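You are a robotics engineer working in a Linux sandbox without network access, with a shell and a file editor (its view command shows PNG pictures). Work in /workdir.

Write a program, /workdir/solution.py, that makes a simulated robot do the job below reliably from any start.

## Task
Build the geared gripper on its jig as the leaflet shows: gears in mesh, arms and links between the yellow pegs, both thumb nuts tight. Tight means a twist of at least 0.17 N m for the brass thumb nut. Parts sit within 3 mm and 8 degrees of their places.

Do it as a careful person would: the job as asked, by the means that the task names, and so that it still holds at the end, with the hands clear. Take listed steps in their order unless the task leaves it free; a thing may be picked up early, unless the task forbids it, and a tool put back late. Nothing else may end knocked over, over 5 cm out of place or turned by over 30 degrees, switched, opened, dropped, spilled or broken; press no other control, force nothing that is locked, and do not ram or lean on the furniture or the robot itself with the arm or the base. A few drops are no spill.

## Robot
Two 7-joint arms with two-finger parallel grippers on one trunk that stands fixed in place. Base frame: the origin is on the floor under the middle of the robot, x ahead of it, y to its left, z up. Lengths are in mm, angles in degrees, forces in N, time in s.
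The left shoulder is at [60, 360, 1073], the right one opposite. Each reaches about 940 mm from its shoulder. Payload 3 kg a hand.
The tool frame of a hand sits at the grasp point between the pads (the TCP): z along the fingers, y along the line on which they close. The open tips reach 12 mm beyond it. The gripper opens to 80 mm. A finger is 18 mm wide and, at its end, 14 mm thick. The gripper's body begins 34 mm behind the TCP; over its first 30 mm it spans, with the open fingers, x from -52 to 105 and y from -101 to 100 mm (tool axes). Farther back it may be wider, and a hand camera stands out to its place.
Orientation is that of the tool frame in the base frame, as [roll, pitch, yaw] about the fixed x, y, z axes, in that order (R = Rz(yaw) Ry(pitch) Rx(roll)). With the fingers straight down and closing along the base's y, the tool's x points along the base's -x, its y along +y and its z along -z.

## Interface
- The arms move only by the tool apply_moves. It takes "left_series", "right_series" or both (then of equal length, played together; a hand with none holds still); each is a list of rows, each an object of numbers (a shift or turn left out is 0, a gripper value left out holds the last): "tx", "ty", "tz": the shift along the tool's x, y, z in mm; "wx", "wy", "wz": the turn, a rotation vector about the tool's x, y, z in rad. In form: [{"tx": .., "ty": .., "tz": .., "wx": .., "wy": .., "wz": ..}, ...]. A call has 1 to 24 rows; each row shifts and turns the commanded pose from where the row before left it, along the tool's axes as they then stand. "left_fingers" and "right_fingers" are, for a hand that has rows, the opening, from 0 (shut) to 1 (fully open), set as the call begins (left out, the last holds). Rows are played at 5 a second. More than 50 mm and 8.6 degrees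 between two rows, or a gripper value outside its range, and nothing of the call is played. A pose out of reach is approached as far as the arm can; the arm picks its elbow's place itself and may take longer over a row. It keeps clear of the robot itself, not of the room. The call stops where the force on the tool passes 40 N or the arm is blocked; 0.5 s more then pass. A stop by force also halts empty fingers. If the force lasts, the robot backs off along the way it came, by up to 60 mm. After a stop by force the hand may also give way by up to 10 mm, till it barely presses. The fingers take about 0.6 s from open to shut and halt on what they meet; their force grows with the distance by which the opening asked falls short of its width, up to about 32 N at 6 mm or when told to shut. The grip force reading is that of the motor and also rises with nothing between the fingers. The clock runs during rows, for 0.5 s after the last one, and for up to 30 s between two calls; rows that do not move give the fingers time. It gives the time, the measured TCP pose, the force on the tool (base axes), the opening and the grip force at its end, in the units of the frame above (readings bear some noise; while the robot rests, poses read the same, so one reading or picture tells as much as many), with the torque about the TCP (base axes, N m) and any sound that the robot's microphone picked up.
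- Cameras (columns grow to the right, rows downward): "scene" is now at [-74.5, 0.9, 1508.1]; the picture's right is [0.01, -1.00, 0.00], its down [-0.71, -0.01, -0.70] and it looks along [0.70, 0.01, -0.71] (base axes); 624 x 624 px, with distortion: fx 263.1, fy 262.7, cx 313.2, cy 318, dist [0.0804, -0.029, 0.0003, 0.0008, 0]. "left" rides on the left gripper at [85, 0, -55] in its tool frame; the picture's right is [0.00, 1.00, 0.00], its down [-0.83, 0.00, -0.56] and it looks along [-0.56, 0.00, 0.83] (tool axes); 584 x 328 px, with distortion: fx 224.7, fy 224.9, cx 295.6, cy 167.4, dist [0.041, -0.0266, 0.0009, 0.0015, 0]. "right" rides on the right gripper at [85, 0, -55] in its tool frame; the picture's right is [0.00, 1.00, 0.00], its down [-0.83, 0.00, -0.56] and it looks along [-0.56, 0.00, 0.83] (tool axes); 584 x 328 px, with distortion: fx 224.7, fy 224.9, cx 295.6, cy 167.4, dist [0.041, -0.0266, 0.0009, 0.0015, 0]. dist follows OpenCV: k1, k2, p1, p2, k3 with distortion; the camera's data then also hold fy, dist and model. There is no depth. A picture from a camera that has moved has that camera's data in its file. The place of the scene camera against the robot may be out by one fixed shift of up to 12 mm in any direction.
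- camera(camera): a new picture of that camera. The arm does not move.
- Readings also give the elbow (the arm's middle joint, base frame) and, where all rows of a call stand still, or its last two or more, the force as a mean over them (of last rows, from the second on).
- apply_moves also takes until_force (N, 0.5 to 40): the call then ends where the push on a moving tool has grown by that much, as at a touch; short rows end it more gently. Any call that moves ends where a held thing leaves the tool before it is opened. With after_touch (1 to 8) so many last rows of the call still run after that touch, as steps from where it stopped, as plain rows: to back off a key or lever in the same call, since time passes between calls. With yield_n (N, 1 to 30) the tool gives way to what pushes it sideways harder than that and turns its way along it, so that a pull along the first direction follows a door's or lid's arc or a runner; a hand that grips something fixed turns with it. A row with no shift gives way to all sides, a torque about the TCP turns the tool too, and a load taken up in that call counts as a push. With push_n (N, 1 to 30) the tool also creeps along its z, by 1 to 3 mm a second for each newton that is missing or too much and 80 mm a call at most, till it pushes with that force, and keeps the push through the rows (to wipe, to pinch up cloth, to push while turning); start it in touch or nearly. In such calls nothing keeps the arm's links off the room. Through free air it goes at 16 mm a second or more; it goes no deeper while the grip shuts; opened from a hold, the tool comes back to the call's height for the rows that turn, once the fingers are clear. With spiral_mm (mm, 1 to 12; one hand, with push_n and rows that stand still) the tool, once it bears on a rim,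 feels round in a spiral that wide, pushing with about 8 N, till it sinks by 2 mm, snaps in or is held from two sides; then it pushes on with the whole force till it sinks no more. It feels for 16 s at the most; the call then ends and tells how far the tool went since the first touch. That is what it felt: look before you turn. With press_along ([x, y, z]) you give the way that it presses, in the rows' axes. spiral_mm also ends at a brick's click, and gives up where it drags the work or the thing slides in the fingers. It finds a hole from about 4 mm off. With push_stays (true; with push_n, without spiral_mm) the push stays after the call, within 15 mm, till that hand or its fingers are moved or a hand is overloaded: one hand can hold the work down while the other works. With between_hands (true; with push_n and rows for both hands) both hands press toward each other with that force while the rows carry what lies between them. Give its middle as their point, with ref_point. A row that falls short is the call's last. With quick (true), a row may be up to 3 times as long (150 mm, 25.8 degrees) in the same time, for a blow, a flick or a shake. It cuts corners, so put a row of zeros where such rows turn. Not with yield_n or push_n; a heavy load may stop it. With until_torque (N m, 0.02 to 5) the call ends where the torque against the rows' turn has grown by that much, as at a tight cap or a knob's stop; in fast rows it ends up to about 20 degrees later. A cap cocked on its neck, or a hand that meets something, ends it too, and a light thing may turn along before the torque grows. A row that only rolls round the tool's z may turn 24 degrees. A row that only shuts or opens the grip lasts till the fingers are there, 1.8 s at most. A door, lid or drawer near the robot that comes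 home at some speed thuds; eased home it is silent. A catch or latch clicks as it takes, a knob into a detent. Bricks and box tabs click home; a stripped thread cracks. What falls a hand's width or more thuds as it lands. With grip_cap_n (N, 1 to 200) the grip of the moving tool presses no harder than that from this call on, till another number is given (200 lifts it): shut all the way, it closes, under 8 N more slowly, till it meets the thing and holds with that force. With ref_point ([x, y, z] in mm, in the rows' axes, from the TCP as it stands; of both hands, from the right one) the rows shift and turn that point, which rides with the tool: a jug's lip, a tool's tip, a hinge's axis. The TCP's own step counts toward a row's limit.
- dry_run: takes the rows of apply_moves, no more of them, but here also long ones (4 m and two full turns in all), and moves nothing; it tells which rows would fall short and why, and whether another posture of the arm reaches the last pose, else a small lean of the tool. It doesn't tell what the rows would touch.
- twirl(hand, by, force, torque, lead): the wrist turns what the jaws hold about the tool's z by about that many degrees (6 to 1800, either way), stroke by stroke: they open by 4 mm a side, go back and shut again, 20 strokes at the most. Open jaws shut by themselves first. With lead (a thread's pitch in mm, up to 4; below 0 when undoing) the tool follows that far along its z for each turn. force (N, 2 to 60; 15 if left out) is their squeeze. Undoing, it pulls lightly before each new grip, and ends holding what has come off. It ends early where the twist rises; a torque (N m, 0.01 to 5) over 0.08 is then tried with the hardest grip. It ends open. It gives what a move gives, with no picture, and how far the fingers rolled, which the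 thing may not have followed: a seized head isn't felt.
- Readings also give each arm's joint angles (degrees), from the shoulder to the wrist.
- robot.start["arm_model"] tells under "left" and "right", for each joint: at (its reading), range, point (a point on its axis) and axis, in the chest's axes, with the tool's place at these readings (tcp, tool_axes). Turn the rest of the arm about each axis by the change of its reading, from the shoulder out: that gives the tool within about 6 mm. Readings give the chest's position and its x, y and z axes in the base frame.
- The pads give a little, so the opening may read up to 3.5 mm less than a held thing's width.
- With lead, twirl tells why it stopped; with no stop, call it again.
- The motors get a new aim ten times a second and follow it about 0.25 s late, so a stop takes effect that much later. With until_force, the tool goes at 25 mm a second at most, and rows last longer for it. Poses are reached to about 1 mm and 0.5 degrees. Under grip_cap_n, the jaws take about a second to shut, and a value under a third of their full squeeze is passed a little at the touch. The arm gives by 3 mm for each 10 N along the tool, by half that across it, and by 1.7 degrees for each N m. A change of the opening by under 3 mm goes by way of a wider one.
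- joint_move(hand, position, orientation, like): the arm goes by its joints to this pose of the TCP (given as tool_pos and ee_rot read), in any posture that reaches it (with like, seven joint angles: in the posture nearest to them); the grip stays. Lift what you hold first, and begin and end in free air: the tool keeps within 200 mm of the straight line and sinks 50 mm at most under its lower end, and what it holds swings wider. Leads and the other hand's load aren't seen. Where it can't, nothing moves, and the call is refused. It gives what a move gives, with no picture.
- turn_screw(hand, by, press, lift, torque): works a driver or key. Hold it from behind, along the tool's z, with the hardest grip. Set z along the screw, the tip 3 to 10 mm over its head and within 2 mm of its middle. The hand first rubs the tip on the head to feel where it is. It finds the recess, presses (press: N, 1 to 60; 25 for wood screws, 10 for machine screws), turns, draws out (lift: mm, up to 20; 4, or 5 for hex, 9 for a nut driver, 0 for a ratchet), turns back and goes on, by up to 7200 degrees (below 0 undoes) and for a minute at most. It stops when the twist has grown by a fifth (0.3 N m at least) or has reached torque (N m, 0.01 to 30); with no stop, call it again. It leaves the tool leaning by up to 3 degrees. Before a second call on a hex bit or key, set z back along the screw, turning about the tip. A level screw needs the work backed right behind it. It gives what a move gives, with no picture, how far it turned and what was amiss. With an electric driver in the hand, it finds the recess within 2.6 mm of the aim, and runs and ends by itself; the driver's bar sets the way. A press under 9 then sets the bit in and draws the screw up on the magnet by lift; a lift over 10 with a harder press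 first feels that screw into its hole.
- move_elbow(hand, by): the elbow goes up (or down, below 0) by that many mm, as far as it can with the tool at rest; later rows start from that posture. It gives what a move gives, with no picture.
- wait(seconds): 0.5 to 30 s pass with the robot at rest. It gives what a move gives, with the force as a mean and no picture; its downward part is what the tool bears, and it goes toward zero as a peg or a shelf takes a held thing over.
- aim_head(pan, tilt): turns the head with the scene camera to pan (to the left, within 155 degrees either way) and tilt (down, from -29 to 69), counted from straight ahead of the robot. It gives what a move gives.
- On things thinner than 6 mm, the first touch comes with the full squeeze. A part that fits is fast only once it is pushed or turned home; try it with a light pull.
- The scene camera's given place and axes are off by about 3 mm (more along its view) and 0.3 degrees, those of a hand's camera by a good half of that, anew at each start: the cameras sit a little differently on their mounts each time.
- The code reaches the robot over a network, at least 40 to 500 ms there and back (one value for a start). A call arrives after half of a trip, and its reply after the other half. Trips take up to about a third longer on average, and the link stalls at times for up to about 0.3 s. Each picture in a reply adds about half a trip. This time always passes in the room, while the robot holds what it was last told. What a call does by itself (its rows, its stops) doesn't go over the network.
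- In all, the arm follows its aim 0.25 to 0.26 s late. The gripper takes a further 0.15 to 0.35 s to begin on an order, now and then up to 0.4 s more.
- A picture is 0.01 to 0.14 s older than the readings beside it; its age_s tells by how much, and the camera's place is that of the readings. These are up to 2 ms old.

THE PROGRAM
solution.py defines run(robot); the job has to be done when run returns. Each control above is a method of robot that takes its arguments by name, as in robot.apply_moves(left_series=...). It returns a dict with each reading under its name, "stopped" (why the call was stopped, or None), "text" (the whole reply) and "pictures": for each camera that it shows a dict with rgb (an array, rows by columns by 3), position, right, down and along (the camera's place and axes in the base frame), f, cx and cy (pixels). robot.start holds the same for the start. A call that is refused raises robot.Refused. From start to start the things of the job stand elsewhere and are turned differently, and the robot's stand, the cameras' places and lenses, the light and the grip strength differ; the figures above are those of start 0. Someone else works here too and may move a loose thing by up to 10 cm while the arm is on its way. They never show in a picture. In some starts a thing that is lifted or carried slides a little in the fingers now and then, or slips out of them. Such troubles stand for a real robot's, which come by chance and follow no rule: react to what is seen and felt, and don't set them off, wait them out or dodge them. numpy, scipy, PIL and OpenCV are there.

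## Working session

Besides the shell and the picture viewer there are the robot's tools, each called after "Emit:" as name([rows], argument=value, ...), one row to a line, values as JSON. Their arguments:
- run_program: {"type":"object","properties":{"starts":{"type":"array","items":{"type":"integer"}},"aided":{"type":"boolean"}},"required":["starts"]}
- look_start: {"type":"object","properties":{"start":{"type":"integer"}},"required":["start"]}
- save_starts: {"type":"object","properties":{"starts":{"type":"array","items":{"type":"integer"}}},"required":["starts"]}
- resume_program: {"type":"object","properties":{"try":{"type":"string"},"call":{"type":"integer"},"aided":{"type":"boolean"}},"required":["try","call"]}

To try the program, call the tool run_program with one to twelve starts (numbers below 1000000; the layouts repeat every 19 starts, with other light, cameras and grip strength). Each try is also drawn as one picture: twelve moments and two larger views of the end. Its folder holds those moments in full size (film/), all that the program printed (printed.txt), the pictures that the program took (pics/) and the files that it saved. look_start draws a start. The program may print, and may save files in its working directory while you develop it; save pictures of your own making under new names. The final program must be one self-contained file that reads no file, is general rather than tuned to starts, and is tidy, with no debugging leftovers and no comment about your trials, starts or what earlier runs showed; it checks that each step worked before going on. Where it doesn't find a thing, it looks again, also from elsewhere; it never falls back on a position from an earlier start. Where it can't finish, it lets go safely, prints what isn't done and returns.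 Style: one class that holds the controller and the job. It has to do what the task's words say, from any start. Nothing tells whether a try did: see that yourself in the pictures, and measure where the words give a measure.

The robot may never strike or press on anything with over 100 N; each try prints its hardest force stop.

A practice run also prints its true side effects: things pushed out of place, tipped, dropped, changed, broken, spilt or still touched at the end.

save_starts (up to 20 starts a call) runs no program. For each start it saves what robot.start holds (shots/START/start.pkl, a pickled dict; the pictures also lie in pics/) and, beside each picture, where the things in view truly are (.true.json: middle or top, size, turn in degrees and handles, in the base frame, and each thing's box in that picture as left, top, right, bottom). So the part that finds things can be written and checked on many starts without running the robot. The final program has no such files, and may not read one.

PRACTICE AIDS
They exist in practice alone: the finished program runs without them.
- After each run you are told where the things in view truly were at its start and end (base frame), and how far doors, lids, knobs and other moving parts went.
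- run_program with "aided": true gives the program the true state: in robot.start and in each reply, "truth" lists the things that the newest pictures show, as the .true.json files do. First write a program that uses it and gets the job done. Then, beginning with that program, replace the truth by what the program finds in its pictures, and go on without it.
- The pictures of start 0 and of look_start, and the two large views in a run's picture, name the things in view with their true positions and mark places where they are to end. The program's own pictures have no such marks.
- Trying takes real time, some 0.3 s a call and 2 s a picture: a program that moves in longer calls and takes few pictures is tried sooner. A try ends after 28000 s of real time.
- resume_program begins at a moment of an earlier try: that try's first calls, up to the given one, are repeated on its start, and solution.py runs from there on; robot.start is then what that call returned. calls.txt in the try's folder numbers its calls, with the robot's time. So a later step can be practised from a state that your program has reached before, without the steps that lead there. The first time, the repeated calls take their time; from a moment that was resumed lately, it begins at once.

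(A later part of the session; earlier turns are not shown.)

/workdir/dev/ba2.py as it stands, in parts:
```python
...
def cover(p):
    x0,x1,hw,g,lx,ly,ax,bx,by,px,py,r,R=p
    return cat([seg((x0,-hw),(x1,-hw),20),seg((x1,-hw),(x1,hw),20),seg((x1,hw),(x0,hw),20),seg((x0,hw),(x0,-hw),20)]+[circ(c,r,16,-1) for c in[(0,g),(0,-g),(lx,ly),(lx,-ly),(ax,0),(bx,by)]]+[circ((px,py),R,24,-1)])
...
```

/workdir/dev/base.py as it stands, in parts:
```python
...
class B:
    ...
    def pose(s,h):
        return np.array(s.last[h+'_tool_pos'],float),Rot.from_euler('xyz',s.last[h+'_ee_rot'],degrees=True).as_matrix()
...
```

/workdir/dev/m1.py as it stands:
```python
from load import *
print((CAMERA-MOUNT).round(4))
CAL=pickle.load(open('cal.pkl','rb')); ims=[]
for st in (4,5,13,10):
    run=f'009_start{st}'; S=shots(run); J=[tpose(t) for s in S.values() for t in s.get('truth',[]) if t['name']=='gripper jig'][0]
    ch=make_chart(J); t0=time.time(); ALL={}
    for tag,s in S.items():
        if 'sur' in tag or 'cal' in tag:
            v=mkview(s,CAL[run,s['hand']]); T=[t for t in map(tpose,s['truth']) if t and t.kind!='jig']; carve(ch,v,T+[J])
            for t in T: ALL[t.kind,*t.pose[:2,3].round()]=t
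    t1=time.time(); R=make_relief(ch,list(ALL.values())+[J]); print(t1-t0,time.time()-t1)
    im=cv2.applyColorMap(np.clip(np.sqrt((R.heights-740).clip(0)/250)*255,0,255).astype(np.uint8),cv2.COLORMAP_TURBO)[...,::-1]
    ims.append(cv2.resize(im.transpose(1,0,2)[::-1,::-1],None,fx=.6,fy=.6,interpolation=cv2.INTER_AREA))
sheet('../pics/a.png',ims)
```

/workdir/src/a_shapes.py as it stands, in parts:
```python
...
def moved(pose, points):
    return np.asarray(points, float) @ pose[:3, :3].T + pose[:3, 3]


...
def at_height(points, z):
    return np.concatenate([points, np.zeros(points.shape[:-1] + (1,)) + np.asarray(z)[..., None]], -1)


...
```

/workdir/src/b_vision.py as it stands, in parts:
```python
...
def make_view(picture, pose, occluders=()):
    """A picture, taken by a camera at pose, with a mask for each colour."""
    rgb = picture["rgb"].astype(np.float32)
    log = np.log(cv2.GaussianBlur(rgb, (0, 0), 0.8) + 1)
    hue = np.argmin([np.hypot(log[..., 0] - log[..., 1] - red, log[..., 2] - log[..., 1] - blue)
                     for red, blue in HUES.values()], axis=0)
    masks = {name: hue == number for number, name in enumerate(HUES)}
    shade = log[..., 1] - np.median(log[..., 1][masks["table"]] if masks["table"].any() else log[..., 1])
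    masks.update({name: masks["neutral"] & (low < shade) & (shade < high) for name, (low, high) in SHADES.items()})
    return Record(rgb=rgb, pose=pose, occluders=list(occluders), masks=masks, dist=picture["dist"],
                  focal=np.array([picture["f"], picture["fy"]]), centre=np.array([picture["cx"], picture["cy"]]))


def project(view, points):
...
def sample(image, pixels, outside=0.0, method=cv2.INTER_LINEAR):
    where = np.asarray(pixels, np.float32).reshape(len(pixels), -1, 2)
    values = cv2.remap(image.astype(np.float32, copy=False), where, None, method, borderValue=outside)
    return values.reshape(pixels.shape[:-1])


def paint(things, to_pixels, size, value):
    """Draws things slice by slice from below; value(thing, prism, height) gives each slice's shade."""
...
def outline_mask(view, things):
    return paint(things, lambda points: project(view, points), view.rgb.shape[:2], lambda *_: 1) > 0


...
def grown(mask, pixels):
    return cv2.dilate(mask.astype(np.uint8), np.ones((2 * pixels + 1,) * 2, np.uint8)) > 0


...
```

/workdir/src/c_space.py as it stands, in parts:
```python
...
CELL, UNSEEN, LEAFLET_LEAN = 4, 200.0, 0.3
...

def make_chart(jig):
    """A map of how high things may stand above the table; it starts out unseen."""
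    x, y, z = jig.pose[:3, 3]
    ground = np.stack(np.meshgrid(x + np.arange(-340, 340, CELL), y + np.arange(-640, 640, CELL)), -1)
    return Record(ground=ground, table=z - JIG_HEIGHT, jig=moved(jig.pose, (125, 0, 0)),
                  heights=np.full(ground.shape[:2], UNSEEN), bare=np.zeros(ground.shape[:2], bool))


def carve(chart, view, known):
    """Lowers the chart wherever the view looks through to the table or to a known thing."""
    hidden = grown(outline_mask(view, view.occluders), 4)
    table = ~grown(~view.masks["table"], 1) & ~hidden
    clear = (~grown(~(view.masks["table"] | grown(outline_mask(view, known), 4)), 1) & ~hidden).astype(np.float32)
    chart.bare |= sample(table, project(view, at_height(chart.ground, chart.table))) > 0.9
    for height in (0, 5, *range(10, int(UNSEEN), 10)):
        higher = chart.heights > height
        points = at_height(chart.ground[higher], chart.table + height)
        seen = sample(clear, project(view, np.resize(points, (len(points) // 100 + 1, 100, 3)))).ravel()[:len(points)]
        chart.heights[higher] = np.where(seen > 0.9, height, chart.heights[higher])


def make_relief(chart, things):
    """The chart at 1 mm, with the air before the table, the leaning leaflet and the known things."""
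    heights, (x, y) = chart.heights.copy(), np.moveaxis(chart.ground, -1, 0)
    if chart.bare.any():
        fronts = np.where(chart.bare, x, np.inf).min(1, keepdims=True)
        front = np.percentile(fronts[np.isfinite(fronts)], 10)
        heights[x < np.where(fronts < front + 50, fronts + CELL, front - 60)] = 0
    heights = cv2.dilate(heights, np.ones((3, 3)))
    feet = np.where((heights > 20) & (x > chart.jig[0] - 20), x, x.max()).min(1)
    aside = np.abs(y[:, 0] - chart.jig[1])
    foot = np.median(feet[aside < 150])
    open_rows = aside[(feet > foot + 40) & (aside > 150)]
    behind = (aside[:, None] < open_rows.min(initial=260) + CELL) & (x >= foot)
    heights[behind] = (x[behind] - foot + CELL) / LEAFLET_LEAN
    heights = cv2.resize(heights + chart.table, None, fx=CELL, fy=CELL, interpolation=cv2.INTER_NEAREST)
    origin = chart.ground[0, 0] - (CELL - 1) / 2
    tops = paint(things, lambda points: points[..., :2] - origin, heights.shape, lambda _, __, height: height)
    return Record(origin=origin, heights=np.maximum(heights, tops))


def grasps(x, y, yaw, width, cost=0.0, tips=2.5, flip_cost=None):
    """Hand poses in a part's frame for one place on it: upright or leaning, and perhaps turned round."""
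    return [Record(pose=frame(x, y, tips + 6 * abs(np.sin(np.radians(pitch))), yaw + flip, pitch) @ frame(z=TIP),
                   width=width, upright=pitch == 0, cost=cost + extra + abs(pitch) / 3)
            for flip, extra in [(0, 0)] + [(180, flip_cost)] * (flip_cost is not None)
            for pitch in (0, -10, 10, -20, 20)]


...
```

View /workdir/pics/a.png

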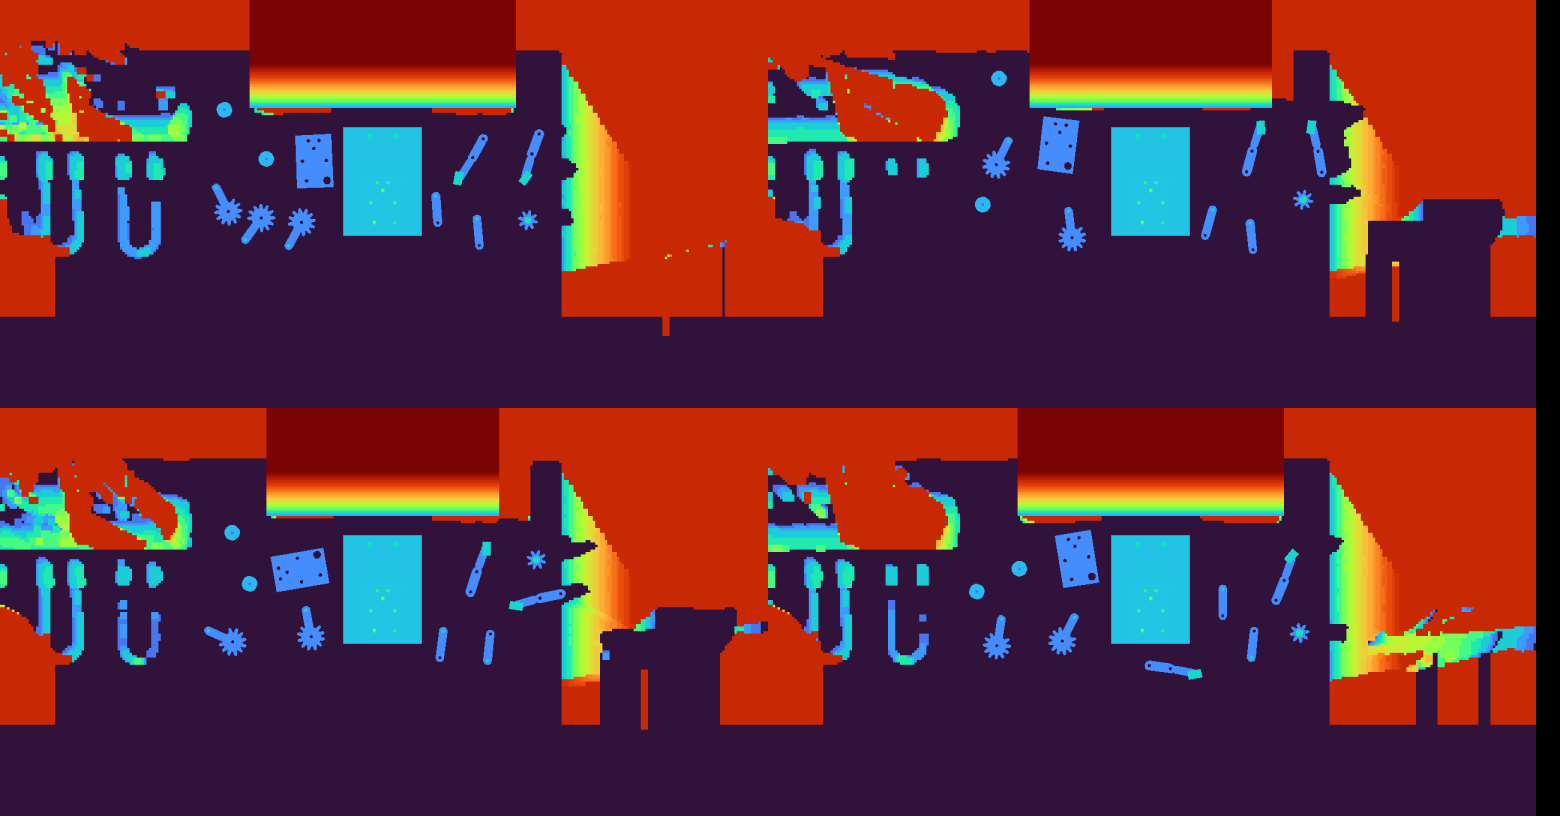

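```bash
cd /workdir && python - <<'E'
s=open('/workdir/src/c_space.py').read()
i=s.index('def make_chart('); j=s.index('def grasps(')
s=s[:i]+'''def make_chart(jig):
    """A map of how high things may stand above the table; it starts out unseen."""
    x, y, z = jig.pose[:3, 3]
    ground = np.stack(np.meshgrid(x + np.arange(-340, 340, CELL), y + np.arange(-640, 640, CELL)), -1)
    return Record(ground=ground, table=z - JIG_HEIGHT, jig=moved(jig.pose, (125, 0, 0)),
                  heights=np.full(ground.shape[:2], UNSEEN), covered=np.zeros(ground.shape[:2], bool))


def carve(chart, view, known):
    """Lowers the chart wherever the view looks through to the table, and notes what known things cover."""
    hidden = grown(outline_mask(view, view.occluders), 4)
    table = (~grown(~view.masks["lit table"], 1) & ~hidden).astype(np.uint8)
    _, labels, stats, _ = cv2.connectedComponentsWithStats(table)
    if not table.any() or stats[1:, 4].max() < 8000:
        return
    table = (labels == stats[1:, 4].argmax() + 1).astype(np.float32)
    covered = grown(outline_mask(view, known), 6) & ~hidden
    chart.covered |= sample(covered, project(view, at_height(chart.ground, chart.table))) > 0.5
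    for height in (0, 5, *range(10, int(UNSEEN), 10)):
        clear = sample(table, project(view, at_height(chart.ground, chart.table + height))) > 0.9
        chart.heights[clear & (chart.heights > height)] = height


def make_relief(chart, things):
    """The chart at 1 mm, with the air before the table, the leaning leaflet and the known things."""
    heights, (x, y) = chart.heights.copy(), np.moveaxis(chart.ground, -1, 0)
    bare = heights == 0
    inside = (bare.cumsum(0) > 0) & (bare[::-1].cumsum(0)[::-1] > 0)
    heights[inside & chart.covered] = 0
    if bare.any():
        fronts = np.where(bare, x, np.inf).min(1, keepdims=True)
        front = np.median(fronts[np.isfinite(fronts)])
        heights[x < np.where(fronts < front + 50, fronts, front - 60)] = 0
    blocked = np.cumsum((heights > 20) & (x > chart.jig[0] - 20), 1) > 0
    feet = np.where(bare & ~blocked, x, chart.jig[0]).max(1)
    aside = y[:, 0] - chart.jig[1]
    foot = np.percentile(feet[np.abs(aside) < 180], 70)
    heights = cv2.dilate(heights, np.ones((3, 3)))
    for side in (side * aside for side in (1, -1)):
        edge = side[(feet > foot + 30) & (side > 150)].min(initial=250)
        behind = ((0 <= side) & (side < edge + CELL))[:, None] & (x >= foot)
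        heights[behind] = (x[behind] - foot + CELL) / LEAFLET_LEAN
    heights = cv2.resize(heights + chart.table, None, fx=CELL, fy=CELL, interpolation=cv2.INTER_NEAREST)
    origin = chart.ground[0, 0] - (CELL - 1) / 2
    tops = paint(things, lambda points: points[..., :2] - origin, heights.shape, lambda _, __, height: height)
    return Record(origin=origin, heights=np.maximum(heights, tops))


'''+s[j:]
open('/workdir/src/c_space.py','w').write(s)
s=open('/workdir/src/b_vision.py').read()
s=s.replace('''    return Record(rgb=rgb, pose=pose''','''    masks["lit table"] = masks["table"] & (np.abs(shade) < 0.55)
    return Record(rgb=rgb, pose=pose''')
open('/workdir/src/b_vision.py','w').write(s)
E
cd dev; sed -i 's/for st in (4,5,13,10)/for st in (4,5,13,10,2,9)/; /CAMERA-MOUNT/d' m1.py; python m1.py
```

```text
5.2565789222717285 0.15091538429260254
2.5291459560394287 0.1428992748260498
2.1214330196380615 0.1264965534210205
2.1437292098999023 0.0075986385345458984
2.3707425594329834 0.009002685546875
2.362576961517334 0.009778738021850586
```

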